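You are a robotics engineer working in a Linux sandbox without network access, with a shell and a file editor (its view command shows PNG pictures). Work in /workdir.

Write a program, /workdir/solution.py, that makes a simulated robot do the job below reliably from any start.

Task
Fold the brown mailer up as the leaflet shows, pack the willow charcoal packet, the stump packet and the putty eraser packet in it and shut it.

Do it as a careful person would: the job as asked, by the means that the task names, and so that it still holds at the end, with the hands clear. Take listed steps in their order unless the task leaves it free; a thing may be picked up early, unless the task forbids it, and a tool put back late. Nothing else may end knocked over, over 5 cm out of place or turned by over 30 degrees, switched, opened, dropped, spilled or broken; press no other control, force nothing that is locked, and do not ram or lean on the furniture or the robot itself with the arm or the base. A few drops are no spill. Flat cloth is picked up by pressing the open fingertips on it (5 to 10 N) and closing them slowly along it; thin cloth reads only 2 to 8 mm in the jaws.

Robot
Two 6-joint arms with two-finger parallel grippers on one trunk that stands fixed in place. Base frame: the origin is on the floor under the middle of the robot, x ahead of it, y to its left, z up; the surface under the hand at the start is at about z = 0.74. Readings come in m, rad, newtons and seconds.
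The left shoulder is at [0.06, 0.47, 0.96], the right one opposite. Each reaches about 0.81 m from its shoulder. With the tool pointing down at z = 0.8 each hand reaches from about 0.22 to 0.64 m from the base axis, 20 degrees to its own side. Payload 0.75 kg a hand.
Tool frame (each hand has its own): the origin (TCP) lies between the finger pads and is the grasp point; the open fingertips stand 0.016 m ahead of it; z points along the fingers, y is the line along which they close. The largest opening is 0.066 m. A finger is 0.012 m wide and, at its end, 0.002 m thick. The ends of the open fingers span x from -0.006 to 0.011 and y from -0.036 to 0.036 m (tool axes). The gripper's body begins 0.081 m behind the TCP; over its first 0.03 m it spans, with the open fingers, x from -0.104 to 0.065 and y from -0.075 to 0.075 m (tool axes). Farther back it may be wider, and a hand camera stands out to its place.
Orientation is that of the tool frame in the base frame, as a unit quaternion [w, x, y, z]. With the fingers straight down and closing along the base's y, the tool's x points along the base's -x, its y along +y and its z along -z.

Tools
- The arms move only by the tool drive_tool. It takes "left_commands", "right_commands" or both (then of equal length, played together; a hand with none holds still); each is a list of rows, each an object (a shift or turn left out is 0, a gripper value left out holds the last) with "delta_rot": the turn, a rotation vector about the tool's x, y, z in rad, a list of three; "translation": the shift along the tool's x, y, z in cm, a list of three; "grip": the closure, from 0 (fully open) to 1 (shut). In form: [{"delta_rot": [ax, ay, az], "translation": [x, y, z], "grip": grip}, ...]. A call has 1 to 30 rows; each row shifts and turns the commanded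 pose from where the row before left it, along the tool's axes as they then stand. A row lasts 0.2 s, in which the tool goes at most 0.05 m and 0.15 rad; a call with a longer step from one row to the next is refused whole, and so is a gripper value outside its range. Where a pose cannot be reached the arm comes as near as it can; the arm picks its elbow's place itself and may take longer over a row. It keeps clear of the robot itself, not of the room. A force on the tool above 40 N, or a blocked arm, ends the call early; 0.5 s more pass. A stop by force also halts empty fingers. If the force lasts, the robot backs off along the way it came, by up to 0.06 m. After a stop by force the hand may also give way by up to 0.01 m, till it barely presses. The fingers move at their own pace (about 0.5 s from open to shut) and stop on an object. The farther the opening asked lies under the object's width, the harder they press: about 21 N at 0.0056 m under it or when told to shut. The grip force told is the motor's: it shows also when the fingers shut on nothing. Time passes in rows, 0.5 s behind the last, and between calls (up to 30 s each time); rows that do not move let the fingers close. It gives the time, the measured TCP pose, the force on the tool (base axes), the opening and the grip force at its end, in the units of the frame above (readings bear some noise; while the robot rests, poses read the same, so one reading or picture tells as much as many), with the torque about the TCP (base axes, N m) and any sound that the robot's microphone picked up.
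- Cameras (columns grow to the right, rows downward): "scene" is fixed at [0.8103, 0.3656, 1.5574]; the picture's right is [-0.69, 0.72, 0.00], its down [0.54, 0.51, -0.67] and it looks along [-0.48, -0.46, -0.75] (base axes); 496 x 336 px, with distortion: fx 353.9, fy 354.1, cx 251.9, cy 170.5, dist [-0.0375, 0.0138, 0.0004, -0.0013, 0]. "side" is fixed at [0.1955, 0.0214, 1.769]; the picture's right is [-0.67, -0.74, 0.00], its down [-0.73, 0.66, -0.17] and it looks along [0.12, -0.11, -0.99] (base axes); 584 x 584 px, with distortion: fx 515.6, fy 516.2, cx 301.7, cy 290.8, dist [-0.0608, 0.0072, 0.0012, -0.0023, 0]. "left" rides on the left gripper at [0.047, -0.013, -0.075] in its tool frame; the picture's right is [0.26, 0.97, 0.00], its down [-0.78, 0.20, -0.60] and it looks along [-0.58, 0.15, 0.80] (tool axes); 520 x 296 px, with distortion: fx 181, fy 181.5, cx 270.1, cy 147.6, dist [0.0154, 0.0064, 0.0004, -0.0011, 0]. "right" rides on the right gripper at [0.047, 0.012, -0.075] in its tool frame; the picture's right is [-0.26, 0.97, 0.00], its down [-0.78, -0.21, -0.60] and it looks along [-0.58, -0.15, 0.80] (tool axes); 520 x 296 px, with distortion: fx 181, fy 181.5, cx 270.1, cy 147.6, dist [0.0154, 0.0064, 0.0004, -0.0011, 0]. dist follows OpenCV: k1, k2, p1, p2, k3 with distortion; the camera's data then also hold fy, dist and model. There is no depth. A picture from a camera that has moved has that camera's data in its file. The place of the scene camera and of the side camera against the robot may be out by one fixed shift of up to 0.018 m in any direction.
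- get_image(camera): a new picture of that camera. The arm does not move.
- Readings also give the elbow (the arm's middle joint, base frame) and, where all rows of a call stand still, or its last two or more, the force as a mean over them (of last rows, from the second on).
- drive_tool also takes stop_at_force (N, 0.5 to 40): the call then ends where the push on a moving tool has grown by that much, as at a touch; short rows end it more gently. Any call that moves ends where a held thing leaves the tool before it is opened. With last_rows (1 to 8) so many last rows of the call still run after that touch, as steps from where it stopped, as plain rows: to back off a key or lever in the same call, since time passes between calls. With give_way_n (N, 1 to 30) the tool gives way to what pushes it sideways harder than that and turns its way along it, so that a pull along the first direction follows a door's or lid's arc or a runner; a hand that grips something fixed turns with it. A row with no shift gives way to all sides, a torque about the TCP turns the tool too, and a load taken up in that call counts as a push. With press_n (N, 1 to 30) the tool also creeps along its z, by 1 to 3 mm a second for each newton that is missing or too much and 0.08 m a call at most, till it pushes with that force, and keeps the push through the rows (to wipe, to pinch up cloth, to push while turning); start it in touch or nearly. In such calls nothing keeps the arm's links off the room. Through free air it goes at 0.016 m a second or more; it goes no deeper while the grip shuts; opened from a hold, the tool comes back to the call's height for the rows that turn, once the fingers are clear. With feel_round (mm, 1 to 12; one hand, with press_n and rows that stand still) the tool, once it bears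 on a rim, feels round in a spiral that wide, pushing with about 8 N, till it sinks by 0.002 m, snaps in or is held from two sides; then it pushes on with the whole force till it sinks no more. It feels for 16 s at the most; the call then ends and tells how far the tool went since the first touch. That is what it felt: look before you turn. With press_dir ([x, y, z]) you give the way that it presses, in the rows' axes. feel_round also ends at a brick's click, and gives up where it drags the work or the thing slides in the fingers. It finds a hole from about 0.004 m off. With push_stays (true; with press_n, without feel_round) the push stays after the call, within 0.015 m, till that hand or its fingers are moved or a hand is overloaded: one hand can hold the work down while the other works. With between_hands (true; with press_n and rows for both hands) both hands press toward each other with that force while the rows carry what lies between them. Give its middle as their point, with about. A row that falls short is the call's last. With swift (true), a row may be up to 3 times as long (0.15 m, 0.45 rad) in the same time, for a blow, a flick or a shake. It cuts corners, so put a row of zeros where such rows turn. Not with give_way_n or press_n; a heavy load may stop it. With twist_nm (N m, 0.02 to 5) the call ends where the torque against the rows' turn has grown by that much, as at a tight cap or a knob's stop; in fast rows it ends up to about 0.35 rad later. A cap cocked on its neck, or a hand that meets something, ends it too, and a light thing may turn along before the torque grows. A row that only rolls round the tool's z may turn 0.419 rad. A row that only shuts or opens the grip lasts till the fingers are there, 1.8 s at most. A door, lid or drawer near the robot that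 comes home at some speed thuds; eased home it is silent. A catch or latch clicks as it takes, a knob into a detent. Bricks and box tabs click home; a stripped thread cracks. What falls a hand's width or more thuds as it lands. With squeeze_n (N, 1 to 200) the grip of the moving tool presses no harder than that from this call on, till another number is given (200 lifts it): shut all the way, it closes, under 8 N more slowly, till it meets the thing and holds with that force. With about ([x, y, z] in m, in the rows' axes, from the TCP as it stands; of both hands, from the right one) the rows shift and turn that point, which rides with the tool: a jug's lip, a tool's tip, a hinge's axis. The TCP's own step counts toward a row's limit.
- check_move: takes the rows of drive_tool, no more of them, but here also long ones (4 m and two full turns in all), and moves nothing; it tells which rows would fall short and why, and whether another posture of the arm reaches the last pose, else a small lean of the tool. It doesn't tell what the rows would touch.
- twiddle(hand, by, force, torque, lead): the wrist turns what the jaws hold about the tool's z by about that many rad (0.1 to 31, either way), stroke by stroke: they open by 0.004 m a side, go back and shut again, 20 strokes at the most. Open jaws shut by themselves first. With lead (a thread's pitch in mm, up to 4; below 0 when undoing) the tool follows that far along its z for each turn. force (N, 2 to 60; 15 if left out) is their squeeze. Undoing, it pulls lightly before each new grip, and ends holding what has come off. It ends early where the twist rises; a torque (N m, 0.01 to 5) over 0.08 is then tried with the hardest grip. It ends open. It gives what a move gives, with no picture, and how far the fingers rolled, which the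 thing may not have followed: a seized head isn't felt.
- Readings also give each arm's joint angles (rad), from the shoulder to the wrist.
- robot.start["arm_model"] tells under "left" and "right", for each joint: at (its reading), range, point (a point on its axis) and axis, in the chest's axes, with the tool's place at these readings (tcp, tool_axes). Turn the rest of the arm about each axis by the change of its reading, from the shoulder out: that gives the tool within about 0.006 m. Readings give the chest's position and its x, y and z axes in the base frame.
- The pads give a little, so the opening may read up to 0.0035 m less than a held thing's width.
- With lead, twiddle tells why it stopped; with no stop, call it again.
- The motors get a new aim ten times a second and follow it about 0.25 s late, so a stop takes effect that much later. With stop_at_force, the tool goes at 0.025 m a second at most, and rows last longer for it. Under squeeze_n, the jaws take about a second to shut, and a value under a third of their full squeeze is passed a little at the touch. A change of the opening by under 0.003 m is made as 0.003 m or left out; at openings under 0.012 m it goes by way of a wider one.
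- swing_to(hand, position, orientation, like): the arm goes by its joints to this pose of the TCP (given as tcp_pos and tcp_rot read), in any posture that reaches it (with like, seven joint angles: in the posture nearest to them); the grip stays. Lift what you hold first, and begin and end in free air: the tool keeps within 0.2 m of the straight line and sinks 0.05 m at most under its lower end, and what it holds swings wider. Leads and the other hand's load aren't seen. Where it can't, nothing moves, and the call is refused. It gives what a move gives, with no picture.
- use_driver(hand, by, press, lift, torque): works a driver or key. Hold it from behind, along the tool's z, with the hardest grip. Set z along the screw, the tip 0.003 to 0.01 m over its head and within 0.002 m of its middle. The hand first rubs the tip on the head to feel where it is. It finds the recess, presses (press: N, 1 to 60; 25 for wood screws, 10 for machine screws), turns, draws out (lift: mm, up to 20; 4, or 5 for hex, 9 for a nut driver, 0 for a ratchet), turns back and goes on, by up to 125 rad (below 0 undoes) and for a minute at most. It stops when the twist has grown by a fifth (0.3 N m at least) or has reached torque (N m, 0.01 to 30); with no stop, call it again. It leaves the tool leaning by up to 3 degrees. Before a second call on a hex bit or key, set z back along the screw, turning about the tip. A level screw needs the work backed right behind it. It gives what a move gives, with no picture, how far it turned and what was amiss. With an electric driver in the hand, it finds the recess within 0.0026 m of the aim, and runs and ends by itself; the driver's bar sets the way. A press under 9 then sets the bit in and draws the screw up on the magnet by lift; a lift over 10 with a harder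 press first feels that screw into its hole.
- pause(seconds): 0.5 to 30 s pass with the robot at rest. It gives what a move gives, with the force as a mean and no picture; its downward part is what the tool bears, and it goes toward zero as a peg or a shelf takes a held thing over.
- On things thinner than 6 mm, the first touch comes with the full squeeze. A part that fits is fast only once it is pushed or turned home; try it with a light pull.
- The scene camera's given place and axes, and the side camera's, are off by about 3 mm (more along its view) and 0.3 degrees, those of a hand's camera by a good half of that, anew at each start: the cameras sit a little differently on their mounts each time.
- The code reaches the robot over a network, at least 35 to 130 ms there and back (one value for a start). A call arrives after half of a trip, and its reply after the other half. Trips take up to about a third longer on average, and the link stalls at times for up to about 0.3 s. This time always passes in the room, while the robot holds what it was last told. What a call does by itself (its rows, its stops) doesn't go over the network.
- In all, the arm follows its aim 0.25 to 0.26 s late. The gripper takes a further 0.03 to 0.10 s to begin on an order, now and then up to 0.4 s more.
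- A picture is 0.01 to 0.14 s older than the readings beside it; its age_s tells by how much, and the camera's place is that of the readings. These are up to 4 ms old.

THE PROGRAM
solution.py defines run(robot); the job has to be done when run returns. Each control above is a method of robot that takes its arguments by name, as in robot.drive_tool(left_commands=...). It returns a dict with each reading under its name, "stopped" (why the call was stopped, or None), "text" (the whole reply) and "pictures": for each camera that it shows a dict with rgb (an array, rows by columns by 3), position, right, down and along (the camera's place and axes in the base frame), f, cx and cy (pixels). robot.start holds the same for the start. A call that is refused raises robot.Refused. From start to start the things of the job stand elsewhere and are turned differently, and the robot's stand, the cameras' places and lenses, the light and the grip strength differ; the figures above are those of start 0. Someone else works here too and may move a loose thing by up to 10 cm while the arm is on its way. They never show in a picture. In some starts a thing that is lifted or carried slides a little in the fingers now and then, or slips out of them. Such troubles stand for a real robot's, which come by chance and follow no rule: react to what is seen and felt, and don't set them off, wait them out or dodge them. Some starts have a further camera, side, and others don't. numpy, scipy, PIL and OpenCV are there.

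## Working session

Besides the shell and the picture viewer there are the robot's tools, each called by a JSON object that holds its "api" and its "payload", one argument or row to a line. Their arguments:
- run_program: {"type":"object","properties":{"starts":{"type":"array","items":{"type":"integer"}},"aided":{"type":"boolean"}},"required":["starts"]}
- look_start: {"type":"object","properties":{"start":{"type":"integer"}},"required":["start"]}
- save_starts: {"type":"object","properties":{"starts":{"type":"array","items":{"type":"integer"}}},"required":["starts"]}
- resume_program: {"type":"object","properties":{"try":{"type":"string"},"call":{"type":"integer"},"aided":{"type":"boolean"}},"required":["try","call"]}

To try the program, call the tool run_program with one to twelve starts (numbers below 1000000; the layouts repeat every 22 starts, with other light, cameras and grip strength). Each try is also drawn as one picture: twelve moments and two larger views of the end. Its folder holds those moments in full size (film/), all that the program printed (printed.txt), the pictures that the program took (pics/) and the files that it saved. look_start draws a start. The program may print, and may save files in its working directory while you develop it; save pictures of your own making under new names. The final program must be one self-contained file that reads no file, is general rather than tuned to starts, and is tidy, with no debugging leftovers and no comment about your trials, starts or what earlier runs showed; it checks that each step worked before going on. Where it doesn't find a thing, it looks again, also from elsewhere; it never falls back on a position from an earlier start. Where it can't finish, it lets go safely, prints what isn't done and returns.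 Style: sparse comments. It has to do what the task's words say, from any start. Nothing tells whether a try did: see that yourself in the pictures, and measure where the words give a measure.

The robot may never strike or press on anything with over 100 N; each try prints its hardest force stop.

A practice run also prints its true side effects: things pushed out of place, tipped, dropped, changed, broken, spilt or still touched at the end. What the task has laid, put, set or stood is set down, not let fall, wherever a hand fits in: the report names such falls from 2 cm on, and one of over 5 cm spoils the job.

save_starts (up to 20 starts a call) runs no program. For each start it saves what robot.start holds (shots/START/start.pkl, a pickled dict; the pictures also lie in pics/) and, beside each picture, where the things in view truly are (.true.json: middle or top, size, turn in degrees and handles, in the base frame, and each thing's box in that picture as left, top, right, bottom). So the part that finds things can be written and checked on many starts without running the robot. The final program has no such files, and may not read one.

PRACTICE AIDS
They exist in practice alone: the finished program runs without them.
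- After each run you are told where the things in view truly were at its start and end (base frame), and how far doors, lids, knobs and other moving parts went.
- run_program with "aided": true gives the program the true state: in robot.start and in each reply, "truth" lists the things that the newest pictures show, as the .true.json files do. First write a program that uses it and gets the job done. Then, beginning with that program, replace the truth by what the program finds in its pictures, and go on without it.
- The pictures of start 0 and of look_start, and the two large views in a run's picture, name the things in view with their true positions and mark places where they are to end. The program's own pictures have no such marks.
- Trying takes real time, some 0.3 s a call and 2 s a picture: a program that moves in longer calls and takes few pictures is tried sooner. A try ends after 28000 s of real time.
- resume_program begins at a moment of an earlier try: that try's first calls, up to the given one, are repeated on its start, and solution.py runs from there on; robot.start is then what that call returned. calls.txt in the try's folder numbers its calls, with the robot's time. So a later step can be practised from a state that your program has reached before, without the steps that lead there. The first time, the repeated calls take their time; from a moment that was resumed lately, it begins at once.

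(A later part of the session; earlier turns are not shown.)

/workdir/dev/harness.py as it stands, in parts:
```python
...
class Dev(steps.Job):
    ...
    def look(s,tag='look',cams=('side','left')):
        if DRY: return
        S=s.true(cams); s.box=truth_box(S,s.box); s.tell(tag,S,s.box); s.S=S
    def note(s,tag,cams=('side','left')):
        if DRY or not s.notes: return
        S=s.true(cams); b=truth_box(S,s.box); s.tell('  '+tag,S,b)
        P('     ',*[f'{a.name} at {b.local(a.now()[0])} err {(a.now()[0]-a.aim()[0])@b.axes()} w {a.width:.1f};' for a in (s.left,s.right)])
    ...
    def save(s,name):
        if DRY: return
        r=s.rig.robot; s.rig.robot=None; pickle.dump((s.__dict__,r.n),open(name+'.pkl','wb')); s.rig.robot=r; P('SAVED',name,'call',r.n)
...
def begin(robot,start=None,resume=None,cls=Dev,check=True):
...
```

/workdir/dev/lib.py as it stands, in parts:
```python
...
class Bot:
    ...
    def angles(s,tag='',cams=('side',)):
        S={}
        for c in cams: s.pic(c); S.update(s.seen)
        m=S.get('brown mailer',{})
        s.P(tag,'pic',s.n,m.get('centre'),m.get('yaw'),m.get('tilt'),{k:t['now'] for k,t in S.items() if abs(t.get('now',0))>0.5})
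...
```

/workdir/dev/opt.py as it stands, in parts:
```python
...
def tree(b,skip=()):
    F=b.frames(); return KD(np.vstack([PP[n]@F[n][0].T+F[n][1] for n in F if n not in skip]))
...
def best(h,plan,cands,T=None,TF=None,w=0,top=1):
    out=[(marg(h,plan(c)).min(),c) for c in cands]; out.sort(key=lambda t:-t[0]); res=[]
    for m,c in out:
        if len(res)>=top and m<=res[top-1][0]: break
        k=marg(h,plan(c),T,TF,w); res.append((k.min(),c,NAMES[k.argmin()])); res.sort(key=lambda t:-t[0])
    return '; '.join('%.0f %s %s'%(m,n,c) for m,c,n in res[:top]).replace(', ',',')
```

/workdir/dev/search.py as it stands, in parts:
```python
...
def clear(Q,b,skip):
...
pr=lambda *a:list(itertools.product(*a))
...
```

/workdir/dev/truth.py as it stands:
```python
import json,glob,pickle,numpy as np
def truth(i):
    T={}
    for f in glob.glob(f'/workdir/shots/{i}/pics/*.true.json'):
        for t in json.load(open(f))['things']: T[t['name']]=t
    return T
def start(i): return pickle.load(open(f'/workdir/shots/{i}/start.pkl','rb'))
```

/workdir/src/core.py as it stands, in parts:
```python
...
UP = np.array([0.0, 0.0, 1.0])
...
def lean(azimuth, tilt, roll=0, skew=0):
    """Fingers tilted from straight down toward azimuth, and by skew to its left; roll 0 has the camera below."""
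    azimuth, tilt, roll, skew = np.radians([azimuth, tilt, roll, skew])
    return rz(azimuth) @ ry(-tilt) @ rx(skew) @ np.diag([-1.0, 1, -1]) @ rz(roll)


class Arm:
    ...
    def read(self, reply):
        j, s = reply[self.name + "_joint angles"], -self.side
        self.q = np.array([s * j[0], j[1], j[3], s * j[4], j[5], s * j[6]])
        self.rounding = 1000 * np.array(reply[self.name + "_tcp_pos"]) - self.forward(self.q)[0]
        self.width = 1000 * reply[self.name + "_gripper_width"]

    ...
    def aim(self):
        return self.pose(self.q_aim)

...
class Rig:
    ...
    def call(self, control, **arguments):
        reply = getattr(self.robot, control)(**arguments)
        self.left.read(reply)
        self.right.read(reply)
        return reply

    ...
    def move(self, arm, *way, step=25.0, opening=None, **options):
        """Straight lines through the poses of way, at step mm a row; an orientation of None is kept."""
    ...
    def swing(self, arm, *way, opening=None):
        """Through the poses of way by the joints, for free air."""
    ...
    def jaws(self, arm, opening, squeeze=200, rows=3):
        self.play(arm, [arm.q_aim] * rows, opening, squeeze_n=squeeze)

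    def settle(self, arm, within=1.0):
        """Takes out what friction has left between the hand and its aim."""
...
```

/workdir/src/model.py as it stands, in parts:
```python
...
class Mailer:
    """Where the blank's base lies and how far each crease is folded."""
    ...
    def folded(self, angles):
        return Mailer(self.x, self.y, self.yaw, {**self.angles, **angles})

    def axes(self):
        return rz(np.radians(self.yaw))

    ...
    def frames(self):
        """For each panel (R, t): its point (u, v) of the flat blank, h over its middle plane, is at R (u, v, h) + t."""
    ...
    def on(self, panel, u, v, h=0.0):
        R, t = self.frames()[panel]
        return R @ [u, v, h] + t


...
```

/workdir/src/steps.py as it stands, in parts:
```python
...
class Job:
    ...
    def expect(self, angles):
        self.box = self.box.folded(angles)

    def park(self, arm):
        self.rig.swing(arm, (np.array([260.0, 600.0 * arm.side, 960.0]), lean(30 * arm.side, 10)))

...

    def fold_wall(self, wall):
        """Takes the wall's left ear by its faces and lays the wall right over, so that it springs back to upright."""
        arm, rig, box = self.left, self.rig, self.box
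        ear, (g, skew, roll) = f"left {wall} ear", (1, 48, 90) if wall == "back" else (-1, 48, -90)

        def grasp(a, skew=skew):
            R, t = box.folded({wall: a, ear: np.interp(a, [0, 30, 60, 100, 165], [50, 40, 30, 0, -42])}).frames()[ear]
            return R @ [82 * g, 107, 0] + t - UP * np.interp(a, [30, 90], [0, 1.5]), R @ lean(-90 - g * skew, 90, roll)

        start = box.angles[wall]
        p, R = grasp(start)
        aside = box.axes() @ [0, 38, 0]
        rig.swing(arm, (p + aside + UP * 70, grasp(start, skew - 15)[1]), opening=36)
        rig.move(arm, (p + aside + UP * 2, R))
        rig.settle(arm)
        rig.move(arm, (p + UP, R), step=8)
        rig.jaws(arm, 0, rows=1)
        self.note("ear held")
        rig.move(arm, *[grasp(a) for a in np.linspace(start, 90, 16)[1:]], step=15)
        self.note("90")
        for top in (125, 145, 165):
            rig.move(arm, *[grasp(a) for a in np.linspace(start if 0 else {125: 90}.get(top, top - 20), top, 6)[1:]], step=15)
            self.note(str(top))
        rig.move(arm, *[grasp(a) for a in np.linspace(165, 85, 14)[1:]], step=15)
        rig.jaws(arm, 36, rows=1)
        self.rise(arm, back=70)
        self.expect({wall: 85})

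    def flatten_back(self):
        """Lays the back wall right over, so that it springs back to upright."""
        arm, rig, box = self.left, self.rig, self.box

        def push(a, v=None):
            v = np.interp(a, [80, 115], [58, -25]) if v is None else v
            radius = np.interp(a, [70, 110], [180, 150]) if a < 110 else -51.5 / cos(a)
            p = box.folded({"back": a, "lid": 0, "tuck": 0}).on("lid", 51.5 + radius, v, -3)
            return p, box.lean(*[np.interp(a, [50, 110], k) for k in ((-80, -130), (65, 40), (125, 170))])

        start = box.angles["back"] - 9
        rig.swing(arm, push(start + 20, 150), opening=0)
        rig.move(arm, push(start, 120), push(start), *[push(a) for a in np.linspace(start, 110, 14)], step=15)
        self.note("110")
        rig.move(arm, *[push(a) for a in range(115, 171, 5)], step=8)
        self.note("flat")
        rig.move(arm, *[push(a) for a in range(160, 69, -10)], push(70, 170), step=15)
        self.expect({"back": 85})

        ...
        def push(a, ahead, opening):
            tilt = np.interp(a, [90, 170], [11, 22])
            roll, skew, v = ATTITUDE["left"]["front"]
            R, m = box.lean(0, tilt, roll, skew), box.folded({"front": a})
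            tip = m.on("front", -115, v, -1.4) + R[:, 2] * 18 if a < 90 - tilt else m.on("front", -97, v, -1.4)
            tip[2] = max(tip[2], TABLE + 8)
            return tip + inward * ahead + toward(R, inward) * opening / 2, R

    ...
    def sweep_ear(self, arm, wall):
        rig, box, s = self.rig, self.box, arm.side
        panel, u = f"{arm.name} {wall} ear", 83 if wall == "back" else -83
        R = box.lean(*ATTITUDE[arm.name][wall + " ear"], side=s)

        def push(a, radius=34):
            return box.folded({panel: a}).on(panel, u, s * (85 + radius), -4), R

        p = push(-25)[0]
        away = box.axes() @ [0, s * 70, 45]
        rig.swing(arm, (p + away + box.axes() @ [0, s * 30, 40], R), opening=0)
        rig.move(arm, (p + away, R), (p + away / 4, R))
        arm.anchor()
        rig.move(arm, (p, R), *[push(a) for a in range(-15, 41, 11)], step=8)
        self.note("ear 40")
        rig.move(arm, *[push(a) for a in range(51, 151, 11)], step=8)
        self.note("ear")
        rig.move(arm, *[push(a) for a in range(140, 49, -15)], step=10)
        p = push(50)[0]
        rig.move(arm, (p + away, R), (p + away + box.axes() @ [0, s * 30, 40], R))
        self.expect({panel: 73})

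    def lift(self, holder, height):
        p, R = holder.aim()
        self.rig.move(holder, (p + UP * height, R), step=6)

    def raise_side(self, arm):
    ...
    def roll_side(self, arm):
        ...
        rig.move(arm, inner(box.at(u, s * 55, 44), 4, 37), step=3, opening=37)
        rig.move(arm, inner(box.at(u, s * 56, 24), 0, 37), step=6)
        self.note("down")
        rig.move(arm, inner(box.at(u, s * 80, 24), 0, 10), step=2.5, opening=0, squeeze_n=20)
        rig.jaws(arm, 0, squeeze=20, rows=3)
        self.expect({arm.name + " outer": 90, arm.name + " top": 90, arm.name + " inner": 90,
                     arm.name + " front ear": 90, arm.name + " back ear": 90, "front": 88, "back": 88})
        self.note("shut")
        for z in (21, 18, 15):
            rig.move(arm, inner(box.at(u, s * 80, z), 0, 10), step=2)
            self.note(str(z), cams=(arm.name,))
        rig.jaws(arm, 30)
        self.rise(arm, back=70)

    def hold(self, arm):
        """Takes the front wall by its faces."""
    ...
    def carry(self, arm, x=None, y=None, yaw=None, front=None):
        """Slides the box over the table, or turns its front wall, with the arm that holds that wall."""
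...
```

```bash
cd /workdir; d=$(ls -d runs/* | tail -1); echo $d; cat $d/log.txt | cut -c1-250; ls $d/pics/*.png | xargs -n1 basename | tr '\n' ' '
```

```text
runs/044_start6
look #274 t253 (379.5 162.3 8.9) front=89 back=66 lid=5 Lfrontear=83 Lbackear=67 Lwing=-27 Louter=38 Ltop=1 Linner=1 Rfrontear=-9 Rbackear=-11 z 0.742 tilt 0
  over #284 t264 (384.8 159.1 8.1) front=90 back=66 lid=5 Lfrontear=90 Lbackear=90 Lwing=-27 Louter=90 Ltop=57 Linner=47 Rfrontear=-9 Rbackear=-11 z 0.741 tilt 0
      left at [-11.7  81.1  59.8] err [-0.7 -0.5 -1.8] w 48.0; right at [-52.2 -41.2  46.1] err [ 5.1 -3.5 -0.6] w 2.3;
  down #292 t268 (383.2 160.4 8.3) front=90 back=66 lid=5 Lfrontear=89 Lbackear=89 Lwing=-27 Louter=88 Ltop=70 Linner=83 Rfrontear=-9 Rbackear=-11 z 0.741 tilt 0
      left at [-13.7  76.8  21.1] err [-4.4 -0.1 -2.9] w 37.1; right at [-52.3 -41.5  45.8] err [ 3.7 -2.4 -0.9] w 2.3;
  shut #298 t272 (382.2 161.4 8.5) front=90 back=66 lid=5 Lfrontear=90 Lbackear=90 Lwing=-27 Louter=90 Ltop=66 Linner=114 Rfrontear=-9 Rbackear=-11 z 0.742 tilt 0
      left at [-13.2  86.6  20.2] err [-5.   0.3 -3.8] w 8.2; right at [-52.6 -41.8  45.9] err [ 2.8 -1.8 -0.8] w 2.3;
  21 #301 t273 (382.2 161.1 8.2) front=90 back=66 lid=5 Lfrontear=90 Lbackear=90 Lwing=-27 Louter=90 Ltop=62 Linner=117 Rfrontear=-9 Rbackear=-11 z 0.742 tilt 0
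      left at [-13.   86.8  20.5] err [-4.4  0.3 -0.5] w 8.2; right at [-52.1 -41.7  45.9] err [ 2.9 -1.7 -0.8] w 2.3;
  18 #304 t274 (382.2 161.0 8.2) front=90 back=65 lid=5 Lfrontear=90 Lbackear=90 Lwing=-27 Louter=90 Ltop=61 Linner=119 Rfrontear=-9 Rbackear=-11 z 0.741 tilt 0
      left at [-12.9  86.8  20.5] err [-4.3  0.1  2.5] w 8.2; right at [-52.  -41.6  45.8] err [ 3.  -1.8 -0.9] w 2.3;
  15 #307 t275 (382.7 160.6 8.2) front=90 back=65 lid=5 Lfrontear=90 Lbackear=90 Lwing=-27 Louter=90 Ltop=61 Linner=119 Rfrontear=-9 Rbackear=-11 z 0.741 tilt 0
      left at [-12.9  86.7  19.5] err [-3.8 -0.4  4.5] w 8.6; right at [-52.3 -41.4  45.7] err [ 3.3 -1.9 -1. ] w 2.3;
look #313 t279 (379.0 163.6 9.8) front=90 back=65 lid=5 Lfrontear=86 Lbackear=68 Lwing=-27 Louter=51 Ltop=38 Linner=69 Rfrontear=-9 Rbackear=-11 z 0.742 tilt 0
SAVED i call 313
308_left.png 311_side.png 312_left.png 321_side.png 322_left.png 330_side.png 331_left.png 336_side.png 337_left.png 340_left.png 343_left.png 346_left.png 351_side.png 352_left.png 
```

```bash
cd /workdir
python3 - <<'E'
s=open('src/steps.py').read()
a=s.index('    def fold_wall(self'); b=s.index('    def flatten_back(self')
s=s[:a]+'''    def fold_wall(self, wall, cycles=1, dwell=0):
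        """Takes the wall's left ear by its faces and lays the wall right over, so that it springs back to upright."""
        arm, rig, box = self.left, self.rig, self.box
        ear, (g, skew, roll) = f"left {wall} ear", (1, 39, 90) if wall == "back" else (-1, 42, -90)

        def grasp(a, skew=skew):
            R, t = box.folded({wall: a, ear: np.interp(a, [0, 30, 60, 100, 155], [50, 40, 30, 0, -30])}).frames()[ear]
            return R @ [87 * g, 108, 0] + t - UP * np.interp(a, [30, 90], [0, 1.5]), R @ lean(-90 - g * skew, 90, roll)

        start = box.angles[wall]
        p, R = grasp(start)
        aside = box.axes() @ [0, 38, 0]
        rig.swing(arm, (p + aside + UP * 70, grasp(start, skew - 15)[1]), opening=36)
        rig.move(arm, (p + aside + UP * 2, R))
        rig.settle(arm)
        rig.move(arm, (p + UP, R), step=8)
        rig.jaws(arm, 0, rows=1)
        rig.move(arm, *[grasp(a) for a in np.linspace(start, 90, 14)[1:]], step=15)
        for _ in range(cycles):
            rig.move(arm, *[grasp(a) for a in np.linspace(90, 152, 11)[1:]], step=15)
            if dwell:
                rig.call("pause", seconds=dwell)
            self.note("over")
            rig.move(arm, *[grasp(a) for a in np.linspace(152, 90, 11)[1:]], step=15)
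        rig.jaws(arm, 30, rows=1)
        self.note("let go")
        p, R = arm.aim()
        rig.move(arm, (p - R[:, 2] * 40, R), (p - R[:, 2] * 60 + aside * 2, R))
        self.expect({wall: 85})

'''+s[b:]
open('src/steps.py','w').write(s)
E
cat > solution.py <<'E'
import sys; sys.path.insert(0,'/workdir/dev')
from harness import *
def run(robot):
    J=begin(robot,resume='032_start6/c'); L,R=J.left,J.right
    J.fold_wall('back',4); J.look(); J.save('d')
    J.fold_wall('front',1,25); J.look(); J.save('e')
    J.rig.call('pause',seconds=20); J.look()
E
python3 dev/dry.py 6
```

```text
5 fold_wall  | table 5 lump | touches left back ear
6 fold_wall  | table 13 lump; near -2 ; cam>left wing 8 [-26. 106.  27.] | touches left front ear
time 77
```

{"api": "resume_program", "payload": {
  "try": "032_start6",
  "call": 102,
  "aided": true
}}

```text
start 6: the program ran to its end; ended at 241 s after 78 calls; force stops 0; side effects: none; picture: runs/045_start6/film.png
truly, at the start (base frame, m): brown mailer middle [0.311, 0.045, 0.741], turned -90.0 degrees; willow charcoal packet middle [0.506, -0.397, 0.766], turned -151.0 degrees; brown mailer inside top [0.315, 0.045, 0.743], turned -90.0 degrees; stump packet middle [0.464, -0.323, 0.766], turned -151.0 degrees; putty eraser packet middle [0.422, -0.249, 0.766], turned -151.0 degrees; brown mailer front wall middle [0.229, 0.045, 0.741], turned to 0.0 degrees (shut 90.0, open 0.0); brown mailer right front ear middle [0.23, -0.063, 0.741], turned to -0.0 degrees (shut 90.0, open 0.0); brown mailer right outer wall middle [0.311, -0.075, 0.741], turned to -0.0 degrees (shut 90.0, open 0.0); brown mailer right wall top middle [0.311, -0.11, 0.741], turned to -0.0 degrees (shut 90.0, open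 0.0); brown mailer back wall middle [0.395, 0.044, 0.741], turned to -0.0 degrees (shut 90.0, open 0.0); brown mailer right back ear middle [0.393, -0.063, 0.741], turned to 0.0 degrees (shut 90.0, open 0.0); brown mailer right inner wall middle [0.311, -0.144, 0.741], turned to -0.0 degrees (shut 90.0, open 0.0); brown mailer left front ear middle [0.23, 0.152, 0.741], turned to -0.0 degrees (shut 90.0, open 0.0); brown mailer left outer wall middle [0.311, 0.165, 0.741], turned to -0.0 degrees (shut 90.0, open 0.0); brown mailer left back ear middle [0.393, 0.152, 0.741], turned to 0.0 degrees (shut 90.0, open 0.0); brown mailer lid middle [0.476, 0.044, 0.741], turned to -0.0 degrees (shut 90.0, open 0.0)
truly, at the end (base frame, m): brown mailer middle [0.383, 0.173, 0.741], turned -93.0 degrees; willow charcoal packet middle [0.506, -0.397, 0.766], turned -151.0 degrees; brown mailer inside top [0.387, 0.173, 0.743], turned -93.0 degrees; stump packet middle [0.464, -0.323, 0.766], turned -151.0 degrees; putty eraser packet middle [0.422, -0.249, 0.766], turned -151.0 degrees; brown mailer left inner wall middle [0.394, 0.362, 0.743], turned to 1.0 degrees (shut 90.0, open 0.0); brown mailer left wall top middle [0.392, 0.328, 0.742], turned to 1.0 degrees (shut 90.0, open 0.0); brown mailer left front ear middle [0.338, 0.284, 0.772], turned to 3.0 degrees (shut 90.0, open 0.0); brown mailer left outer wall middle [0.39, 0.293, 0.742], turned to 0.3 degrees (shut 90.0, open 0.0); brown mailer left back ear middle [0.447, 0.278, 0.771], turned to 3.0 degrees (shut 90.0, open 0.0); brown mailer left lid wing middle [0.465, 0.269, 0.852], turned to 0.8 degrees (shut 90.0, open 0.0); brown mailer front wall middle [0.331, 0.177, 0.773], turned to 87.3 degrees (shut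 90.0, open 0.0); brown mailer back wall middle [0.442, 0.17, 0.772], turned to 77.4 degrees (shut 90.0, open 0.0); brown mailer lid middle [0.46, 0.169, 0.852], turned to -0.3 degrees (shut 90.0, open 0.0); brown mailer tuck flap middle [0.477, 0.168, 0.927], turned to -0.0 degrees (shut 90.0, open 0.0); brown mailer right front ear middle [0.321, 0.07, 0.771], turned to -10.0 degrees (shut 90.0, open 0.0)
truly, parts that move: brown mailer front wall turns from 90 (shut) to 0 (open) degrees: 0 at the start, 0 to 146 on the way, 87.3 at the end; brown mailer right front ear turns from 90 (shut) to 0 (open) degrees: -0 at the start, -22.1 to 1 on the way, -10 at the end; brown mailer right outer wall turns from 90 (shut) to 0 (open) degrees: -0 at the start, -0 to -0 on the way, 0 at the end; brown mailer right wall top turns from 90 (shut) to 0 (open) degrees: -0 at the start, -0 to -0 on the way, -0 at the end; brown mailer back wall turns from 90 (shut) to 0 (open) degrees: -0 at the start, -0 to 144.1 on the way, 77.4 at the end; brown mailer right back ear turns from 90 (shut) to 0 (open) degrees: 0 at the start, -14.6 to 0.8 on the way, -4.1 at the end; brown mailer right inner wall turns from 90 (shut) to 0 (open) degrees: -0 at the start, -0 to -0 on the way, -0 at the end; brown mailer left front ear turns from 90 (shut) to 0 (open) degrees: -0 at the start, -23 to 41.4 on the way, 3 at the end
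```

```bash
cd /workdir; d=$(ls -d runs/* | tail -1); echo $d; cat $d/log.txt | cut -c1-150 | grep -v 'left at'
```

```text
runs/045_start6
  over #118 t129 (376.8 191.8 -7.6) front=17 back=143 Lfrontear=21 Lbackear=-23 Lwing=1 Rfrontear=1 Rbackear=-11 z 0.742 tilt 0
  over #124 t139 (370.4 194.8 -11.1) front=17 back=144 Lfrontear=21 Lbackear=-23 Lwing=1 Ltop=1 Rfrontear=1 Rbackear=-14 z 0.743 tilt 1
  over #130 t148 (368.4 194.9 -11.9) front=17 back=144 Lfrontear=21 Lbackear=-23 Lwing=1 Ltop=1 Rfrontear=1 Rbackear=-13 z 0.742 tilt 1
  over #136 t158 (366.5 196.5 -12.6) front=17 back=144 Lfrontear=21 Lbackear=-23 Lwing=1 Ltop=1 Rfrontear=1 Rbackear=-13 z 0.743 tilt 1
  let go #142 t164 (385.4 185.7 -2.5) front=17 back=82 Lfrontear=21 Lbackear=3 Lwing=1 Ltop=1 Rfrontear=1 Rbackear=-4 z 0.741 tilt 0
look #146 t166 (385.2 185.7 -2.5) front=17 back=82 Lfrontear=21 Lbackear=3 Lwing=1 Ltop=1 Rfrontear=1 z 0.741 tilt 0
SAVED d call 146
  over #167 t212 (397.2 176.5 2.8) front=146 back=78 Lfrontear=-23 Lbackear=3 Lwing=1 Louter=1 Ltop=1 Rfrontear=-22 z 0.743 tilt 1
  let go #173 t218 (383.6 173.4 -3.3) front=87 back=77 Lfrontear=3 Lbackear=3 Lwing=1 Ltop=1 Linner=1 Rfrontear=-10 z 0.741 tilt 0
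look #177 t220 (383.6 173.4 -3.3) front=87 back=77 Lfrontear=3 Lbackear=3 Lwing=1 Ltop=1 Linner=1 Rfrontear=-10 z 0.741 tilt 0
SAVED e call 177
look #180 t240 (383.6 173.4 -3.3) front=87 back=77 Lfrontear=3 Lbackear=3 Lwing=1 Ltop=1 Linner=1 Rfrontear=-10 z 0.741 tilt 0
```

```bash
cd /workdir
python3 - <<'E'
s=open('src/steps.py').read()
s=s.replace('''            if dwell:
                rig.call("pause", seconds=dwell)
''','''            for _ in range(dwell):
                rig.call("pause", seconds=30)
''')
s=s.replace('''        panel, u = f"{arm.name} {wall} ear", 83 if wall == "back" else -83
''','''        panel, g = f"{arm.name} {wall} ear", 1 if wall == "back" else -1
''').replace('''        def push(a, radius=34):
            return box.folded({panel: a}).on(panel, u, s * (85 + radius), -4), R
''','''        def push(a, radius=37):
            return box.folded({panel: a}).on(panel, g * np.interp(a, [50, 95], [80, 66]), s * (85 + radius), -4), R
''').replace('''        rig.move(arm, (p, R), *[push(a) for a in range(-15, 41, 11)], step=8)
        self.note("ear 40")
        rig.move(arm, *[push(a) for a in range(51, 151, 11)], step=8)
''','''        rig.move(arm, (p, R), *[push(a) for a in range(-15, 151, 11)], step=8)
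''').replace('''        for z in (21, 18, 15):
''','''        for z in ():
''')
open('src/steps.py','w').write(s)
E
cat > solution.py <<'E'
import sys; sys.path.insert(0,'/workdir/dev')
from harness import *
def run(robot):
    J=begin(robot,resume='032_start6/c'); L,R=J.left,J.right
    J.fold_wall('back',1,4); J.look(); J.save('d')
    J.fold_wall('front'); J.look(); J.save('e')
    J.park(L); J.hold(R); J.lift(R,-2); J.look()
    J.carry(R,395,160,-2); J.carry(R,front=80); J.look()
    J.sweep_ear(L,'front'); J.look()
    J.sweep_ear(L,'back'); J.look(); J.save('g')
    J.carry(R,380,160,8); J.look()
    J.raise_side(L); J.look(); J.save('h')
E
python3 dev/dry.py 6
```

```text
5 fold_wall  | table 5 lump | touches left back ear
6 fold_wall  | table 13 lump; near -2 ; cam>left wing 8 [-26. 106.  27.] | touches left front ear
7 hold  |  | touches front
7 lift  |  | touches front
8 carry  | q4 15  | touches front
9 sweep_ear  | cam>left wing 14 [-20.  72.  22.]; cam>left back ear 15 [-32.  55.  19.] | touches left front ear
10 sweep_ear  | lump>left wing 1 [26. 60. 18.]; lump>lid 2 [26. 59. 18.]; lump>tuck 3 [31. 55. 18.]; cam>left front ear 14 [31. 55. 18.]; rail>left wing 12 [31. 55. 18.] | touches left back ear,left front ear
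11 carry  | q4 16  | touches front
12 raise_side/lift  |  | touches front
time 125
```

```bash
cd /workdir; cat > /tmp/t.py <<'E'
import sys; sys.path[:0]=['/workdir/dev']
from opt import *
for h,sts in (('left',((395,160,-2),(395,160,-12))),('right',((395,130,0),(380,110,-10),(380,110,10)))):
  s=1 if h=='left' else -1
  for st in sts:
    b=Mailer(*st).folded({'front':80 if s>0 else 88,'back':88}); o=[]
    for wall in ('front','back'):
        n=f'{h} {wall} ear'; g=1 if wall=='back' else -1
        bb=b.folded({f'{h} back ear':70}) if wall=='front' and 0 else b
        o.append(best(h,lambda c:[(b.folded({n:a}).on(n,g*np.interp(a,[50,95],[80,66]),s*122,-4),b.lean(*c,side=s)) for a in (-25,30,90,145)],pr((-45,-55,-65,-75,-90,-100),(35,45,55),(-135,-90,-60,-30,0,30,60,90,135,180)),tree(bb,[n]),tree(bb,[n]),top=2))
    print(h,st,'|',' | '.join(o))
E
python3 /tmp/t.py
```

```text
left (395, 160, -2) | 24 box (-90,45,90); 18 fing (-90,45,60) | 10 box (-75,55,90); 9 box (-45,45,135)
left (395, 160, -12) | 24 box (-90,45,90); 18 box (-90,55,60) | 10 box (-75,55,90); 9 box (-45,45,135)
right (395, 130, 0) | 13 box (-100,35,60); 10 box (-90,55,90) | 10 box (-75,55,90); 7 q4 (-65,55,-90)
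right (380, 110, -10) | 13 q4 (-100,35,60); 8 box (-90,55,-90) | 10 box (-75,55,90); 4 box (-55,35,90)
right (380, 110, 10) | 13 box (-100,35,60); 10 box (-90,55,90) | 10 box (-75,55,90); 7 box (-65,55,-90)
```

```bash
cd /workdir; ls; ls dev src runs | head -120
```

```text
dev
pics
runs
shots
solution.py
src
start0
v
dev:
__pycache__
blank.py
cal1.pkl
cal1.py
cal2.py
cal3.py
cam.py
dry.py
feas.py
harness.py
kin.py
lib.py
mont.py
opt.py
pinch.py
search.py
servo1.py
servo2.py
servoD.pkl
truth.py

runs:
003_start0
004_start3
004_start6
005_start6
006_start6
007_start6
008_start6
009_start6
010_start6
011_start6
012_start6
013_start6
014_start6
015_start6
016_start6
017_start6
018_start6
019_start6
020_start6
021_start6
022_start6
023_start6
024_start6
025_start6
026_start6
027_start6
028_start6
029_start6
030_start6
031_start6
032_start6
033_start6
034_start6
035_start6
036_start6
037_start6
038_start6
039_start6
040_start6
041_start6
042_start6
043_start6
044_start6
045_start6

src:
__pycache__
core.py
model.py
steps.py
```

```bash
cd /workdir; cat src/core.py; cat src/model.py
```

```text
import numpy as np
from scipy.spatial.transform import Rotation

# Lengths are in mm, angles in degrees, except joint angles (rad).
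TABLE = 740.0
UP = np.array([0.0, 0.0, 1.0])
OPEN = 66.0
FINGERTIP = np.array([4.0, 0.0, 16.0])
UPPER_ARM, ELBOW_SKEW, FOREARM, HAND = 305.85, 0.19595, 300.0, 199.7
FLANGE = np.array([[0.0, 0, 1], [0, 1, 0], [-1, 0, 0]])


class Trouble(Exception):
    pass


def turn(vector):
    return Rotation.from_rotvec(vector).as_matrix()


def turn_of(matrix):
    return Rotation.from_matrix(matrix).as_rotvec()


def rx(a):
    c, s = np.cos(a), np.sin(a)
    return np.array([[1, 0, 0], [0, c, -s], [0, s, c]])


def ry(a):
    c, s = np.cos(a), np.sin(a)
    return np.array([[c, 0, s], [0, 1, 0], [-s, 0, c]])


def rz(a):
    c, s = np.cos(a), np.sin(a)
    return np.array([[c, -s, 0], [s, c, 0], [0, 0, 1]])


def cos(degrees):
    return np.cos(np.radians(degrees))


def sin(degrees):
    return np.sin(np.radians(degrees))


def wrap(degrees, period=360):
    return (degrees + period / 2) % period - period / 2


def lean(azimuth, tilt, roll=0, skew=0):
    """Fingers tilted from straight down toward azimuth, and by skew to its left; roll 0 has the camera below."""
    azimuth, tilt, roll, skew = np.radians([azimuth, tilt, roll, skew])
    return rz(azimuth) @ ry(-tilt) @ rx(skew) @ np.diag([-1.0, 1, -1]) @ rz(roll)


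class Arm:
    """Kinematics of one arm, with its calibration and a feed-forward for joint friction and sag."""

    def __init__(self, name, reply):
        self.name = name
        self.side = 1 if name == "left" else -1
        self.shoulder = np.array([60.0, 470.0 * self.side, 960.0])
        self.offsets, self.shift = np.zeros(6), np.zeros(3)
        self.read(reply)
        self.opening = OPEN
        self.heading, self.pressing = np.zeros(6), False
        self.sync()

    def read(self, reply):
        j, s = reply[self.name + "_joint angles"], -self.side
        self.q = np.array([s * j[0], j[1], j[3], s * j[4], j[5], s * j[6]])
        self.rounding = 1000 * np.array(reply[self.name + "_tcp_pos"]) - self.forward(self.q)[0]
        self.width = 1000 * reply[self.name + "_gripper_width"]

    def sync(self):
        self.q_aim, self.bias = self.q.copy(), np.zeros(6)
        self.q_sent = self.q + self.lag(self.q)

    def anchor(self):
        """After a move through free air: takes up what is left between the hand and its aim."""
        self.q_aim, self.bias = self.q.copy(), self.q_sent - self.q - self.lag(self.q)

    def forward(self, q):
        upper = rz(q[0]) @ ry(q[1])
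        fore = upper @ ry(q[2] - np.pi / 2)
        wrist = self.shoulder + upper @ ry(ELBOW_SKEW)[:, 2] * UPPER_ARM + fore[:, 0] * FOREARM
        hand = fore @ rx(q[3]) @ ry(q[4]) @ rx(q[5])
        return wrist + hand[:, 0] * HAND, hand @ FLANGE

    def lag(self, q):
        elbow, wrist = UPPER_ARM * np.sin(q[1] + ELBOW_SKEW) / 1000, FOREARM * np.sin(q[1] + q[2]) / 1000
        rising = np.array([2, 0.5 - 31 * elbow, 11 - 52 * wrist, 4.5, 2.6, 1])
        falling = np.array([-2, -14.5 - 93 * elbow, 3 - 80 * wrist, -4.5, -7.3, -1])
        return (rising + falling + self.heading * (rising - falling)) / 2000

    def pose(self, q):
        """Where the point between the fingertips truly is at the joint readings q."""
        p, R = self.forward(q + self.offsets)
        return p + self.shift + R @ FINGERTIP, R

    def now(self):
        p, R = self.pose(self.q)
        return p + self.rounding, R

    def aim(self):
        return self.pose(self.q_aim)

    def joints(self, p, R):
        w = p - self.shift - R @ FINGERTIP - R[:, 2] * HAND - self.shoulder
        d = np.linalg.norm(w)
        if not 150 < d < 599:
            raise Trouble(f"the {self.name} arm cannot reach {np.round(p)}")
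        q0 = np.arctan2(w[1], w[0])
        q1 = np.arctan2(np.hypot(w[0], w[1]), w[2]) - ELBOW_SKEW
        q1 -= np.arccos((UPPER_ARM ** 2 + d * d - FOREARM ** 2) / (2 * UPPER_ARM * d))
        q2 = np.pi + ELBOW_SKEW - np.arccos((UPPER_ARM ** 2 + FOREARM ** 2 - d * d) / (2 * UPPER_ARM * FOREARM))
        M = (rz(q0) @ ry(q1 + q2 - np.pi / 2)).T @ R @ FLANGE.T
        q = np.array([q0, q1, q2, np.arctan2(M[1, 0], -M[2, 0]), np.arccos(np.clip(M[0, 0], -1, 1)),
                      np.arctan2(M[0, 1], M[0, 2])]) - self.offsets
        if max(abs(q[3]), abs(q[5])) > 3.04 or not 0.12 < q[4] < 2.18 or q[1] > 1.21:
            raise Trouble(f"the {self.name} arm cannot reach {np.round(p)} with its joints at {np.round(q, 2)}")
        return q

    def reaches(self, p, R):
        try:
            self.joints(p, R)
            return True
        except Trouble:
            return False

    def row(self, q, opening):
        self.heading = np.clip(self.heading + (q - self.q_aim) / 0.001, -1, 1)
        if self.pressing:
            self.heading[1] = 1
        p0, R0 = self.forward(self.q_sent)
        self.q_aim, self.q_sent = q, q + self.lag(q) + self.bias
        p, R = self.forward(self.q_sent)
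        row = {"translation": (R0.T @ (p - p0) / 10).tolist(), "delta_rot": turn_of(R0.T @ R).tolist()}
        if opening != self.opening:
            self.opening = opening
            row["grip"] = float(np.clip(1 - opening / OPEN, 0, 1))
        return row


class Rig:
    """Moves the arms along paths of (point between the fingertips, orientation)."""

    def __init__(self, robot):
        self.robot = robot
        self.left, self.right = Arm("left", robot.start), Arm("right", robot.start)

    def call(self, control, **arguments):
        reply = getattr(self.robot, control)(**arguments)
        self.left.read(reply)
        self.right.read(reply)
        return reply

    def play(self, arm, joints, opening=None, **options):
        opening = arm.opening if opening is None else opening
        for i in range(0, len(joints), 30):
            rows = [arm.row(q, opening) for q in joints[i:i + 30]]
            reply = self.call("drive_tool", **{arm.name + "_commands": rows}, **options)
            (p, R), (p_aim, R_aim) = arm.now(), arm.aim()
            if reply["stopped"] or np.linalg.norm(p - p_aim) > 25 or np.linalg.norm(turn_of(R.T @ R_aim)) > 0.15:
                arm.sync()
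                raise Trouble(f"the {arm.name} arm was held up: {reply['stopped']}")

    def move(self, arm, *way, step=25.0, opening=None, **options):
        """Straight lines through the poses of way, at step mm a row; an orientation of None is kept."""
        (p0, R0), joints = arm.aim(), []
        for p, R in way:
            R = R0 if R is None else R
            spin = turn_of(R0.T @ R)
            n = int(max(1, np.ceil(np.linalg.norm(p - p0) / step - 1e-3), np.ceil(np.linalg.norm(spin) / 0.11)))
            joints += [arm.joints(p0 + (p - p0) * k / n, R0 @ turn(spin * k / n)) for k in range(1, n + 1)]
            p0, R0 = p, R
        if np.abs(np.diff([arm.q_aim] + joints, axis=0)).max() > 0.7:
            raise Trouble(f"the {arm.name} wrist would have to flip")
        self.play(arm, joints, opening, **options)

    def swing(self, arm, *way, opening=None):
        """Through the poses of way by the joints, for free air."""
        q0, joints = arm.q_aim, []
        for p, R in way:
            q = arm.joints(p, R)
            poses = [arm.forward(q0 + (q - q0) * t) for t in np.linspace(0, 1, 21)]
            pace = max(max(np.linalg.norm(b[0] - a[0]) / 36, np.linalg.norm(turn_of(a[1].T @ b[1])) / 0.125)
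                       for a, b in zip(poses, poses[1:]))
            n = int(max(np.ceil(20 * pace), np.ceil(np.abs(q - q0).max() / 0.25), 1))
            joints += [q0 + (q - q0) * k / n for k in range(1, n + 1)]
            q0 = q
        self.play(arm, joints, opening)

    def jaws(self, arm, opening, squeeze=200, rows=3):
        self.play(arm, [arm.q_aim] * rows, opening, squeeze_n=squeeze)

    def settle(self, arm, within=1.0):
        """Takes out what friction has left between the hand and its aim."""
        p_aim = arm.aim()[0]
        for _ in range(3):
            p, R = arm.now()
            if np.linalg.norm(p - p_aim) < within:
                break
            arm.anchor()
            self.play(arm, [arm.joints(p_aim - arm.rounding, R)] * 2)
from core import *

# The blank, flat: u runs from the front wall to the lid, v to the left. Each panel has its
# parent, a point on its crease, the way in which it leaves that crease, and its outline.
CARD = 2.8


def both_halves(half):
    return half + [(u, -v) for u, v in half[::-1]]


PANELS = {
    "base": (None, (0, 0), (1, 0), both_halves([(-51.5, 88.3), (51.5, 88.3)])),
    "front": ("base", (-51.5, 0), (-1, 0), both_halves([(-115, 85), (-51.5, 85)])),
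    "back": ("base", (51.5, 0), (1, 0), both_halves([(51.5, 85), (114.5, 85)])),
    "lid": ("back", (114.5, 0), (1, 0), both_halves([(114.5, 77.1), (214.3, 77.1)])),
    "tuck": ("lid", (214.3, 0), (1, 0), both_halves([(214.3, 72.3), (252, 72.3), (262, 69.6), (269, 62.3), (272, 52)])),
}
EAR = [(55, 85), (55, 133), (96, 133), (110.5, 110), (111, 85)]
for _name, _s in (("left", 1), ("right", -1)):
    for _panel, _parent, _v, _outline in (
            ("front ear", "front", 85, [(-u, v) for u, v in EAR]),
            ("back ear", "back", 85, EAR),
            ("wing", "lid", 77.1, [(118, 77.1), (118, 82), (125, 98), (137, 113), (150, 125), (162, 131.7),
                                   (187.7, 131.7), (207.5, 77.1)]),
            ("outer", "base", 88.3, [(-53, 88.3), (-53, 151.25), (53, 151.25), (53, 88.3)]),
            ("top", _name + " outer", 151.25, [(-51, 151.25), (-51, 158.1), (51, 158.1), (51, 151.25)]),
            ("inner", _name + " top", 158.1, [(-49, 158.1), (-46.5, 220), (46.5, 220), (49, 158.1)])):
        PANELS[f"{_name} {_panel}"] = (_parent, (0, _s * _v), (0, _s), [(u, _s * v) for u, v in _outline])


class Mailer:
    """Where the blank's base lies and how far each crease is folded."""

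    def __init__(self, x, y, yaw, angles=None):
        self.x, self.y, self.yaw = x, y, yaw
        self.angles = dict.fromkeys(PANELS, 0.0) if angles is None else dict(angles)

    def folded(self, angles):
        return Mailer(self.x, self.y, self.yaw, {**self.angles, **angles})

    def axes(self):
        return rz(np.radians(self.yaw))

    def at(self, u, v, z=0.0):
        return np.array([self.x, self.y, TABLE]) + self.axes() @ [u, v, z]

    def local(self, p):
        return (p - self.at(0, 0)) @ self.axes()

    def lean(self, azimuth, tilt, roll=0, skew=0, side=1):
        return self.axes() @ lean(side * azimuth, tilt, side * roll, side * skew)

    def frames(self):
        """For each panel (R, t): its point (u, v) of the flat blank, h over its middle plane, is at R (u, v, h) + t."""
        frames = {"base": (self.axes(), self.at(0, 0, CARD / 2))}
        for name, (parent, pivot, out, _) in PANELS.items():
            if parent:
                R, t = frames[parent]
                fold = ry(-np.radians(self.angles[name]) * out[0]) if out[0] else rx(np.radians(self.angles[name]) * out[1])
                pivot = np.array([*pivot, 0.0])
                frames[name] = (R @ fold, t + R @ (pivot - fold @ pivot))
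        return frames

    def on(self, panel, u, v, h=0.0):
        R, t = self.frames()[panel]
        return R @ [u, v, h] + t


def spring_back(fold):
    """The angle at which a crease stays after a fold."""
    return max(0.0, 0.535 * (fold - 10.5))
```

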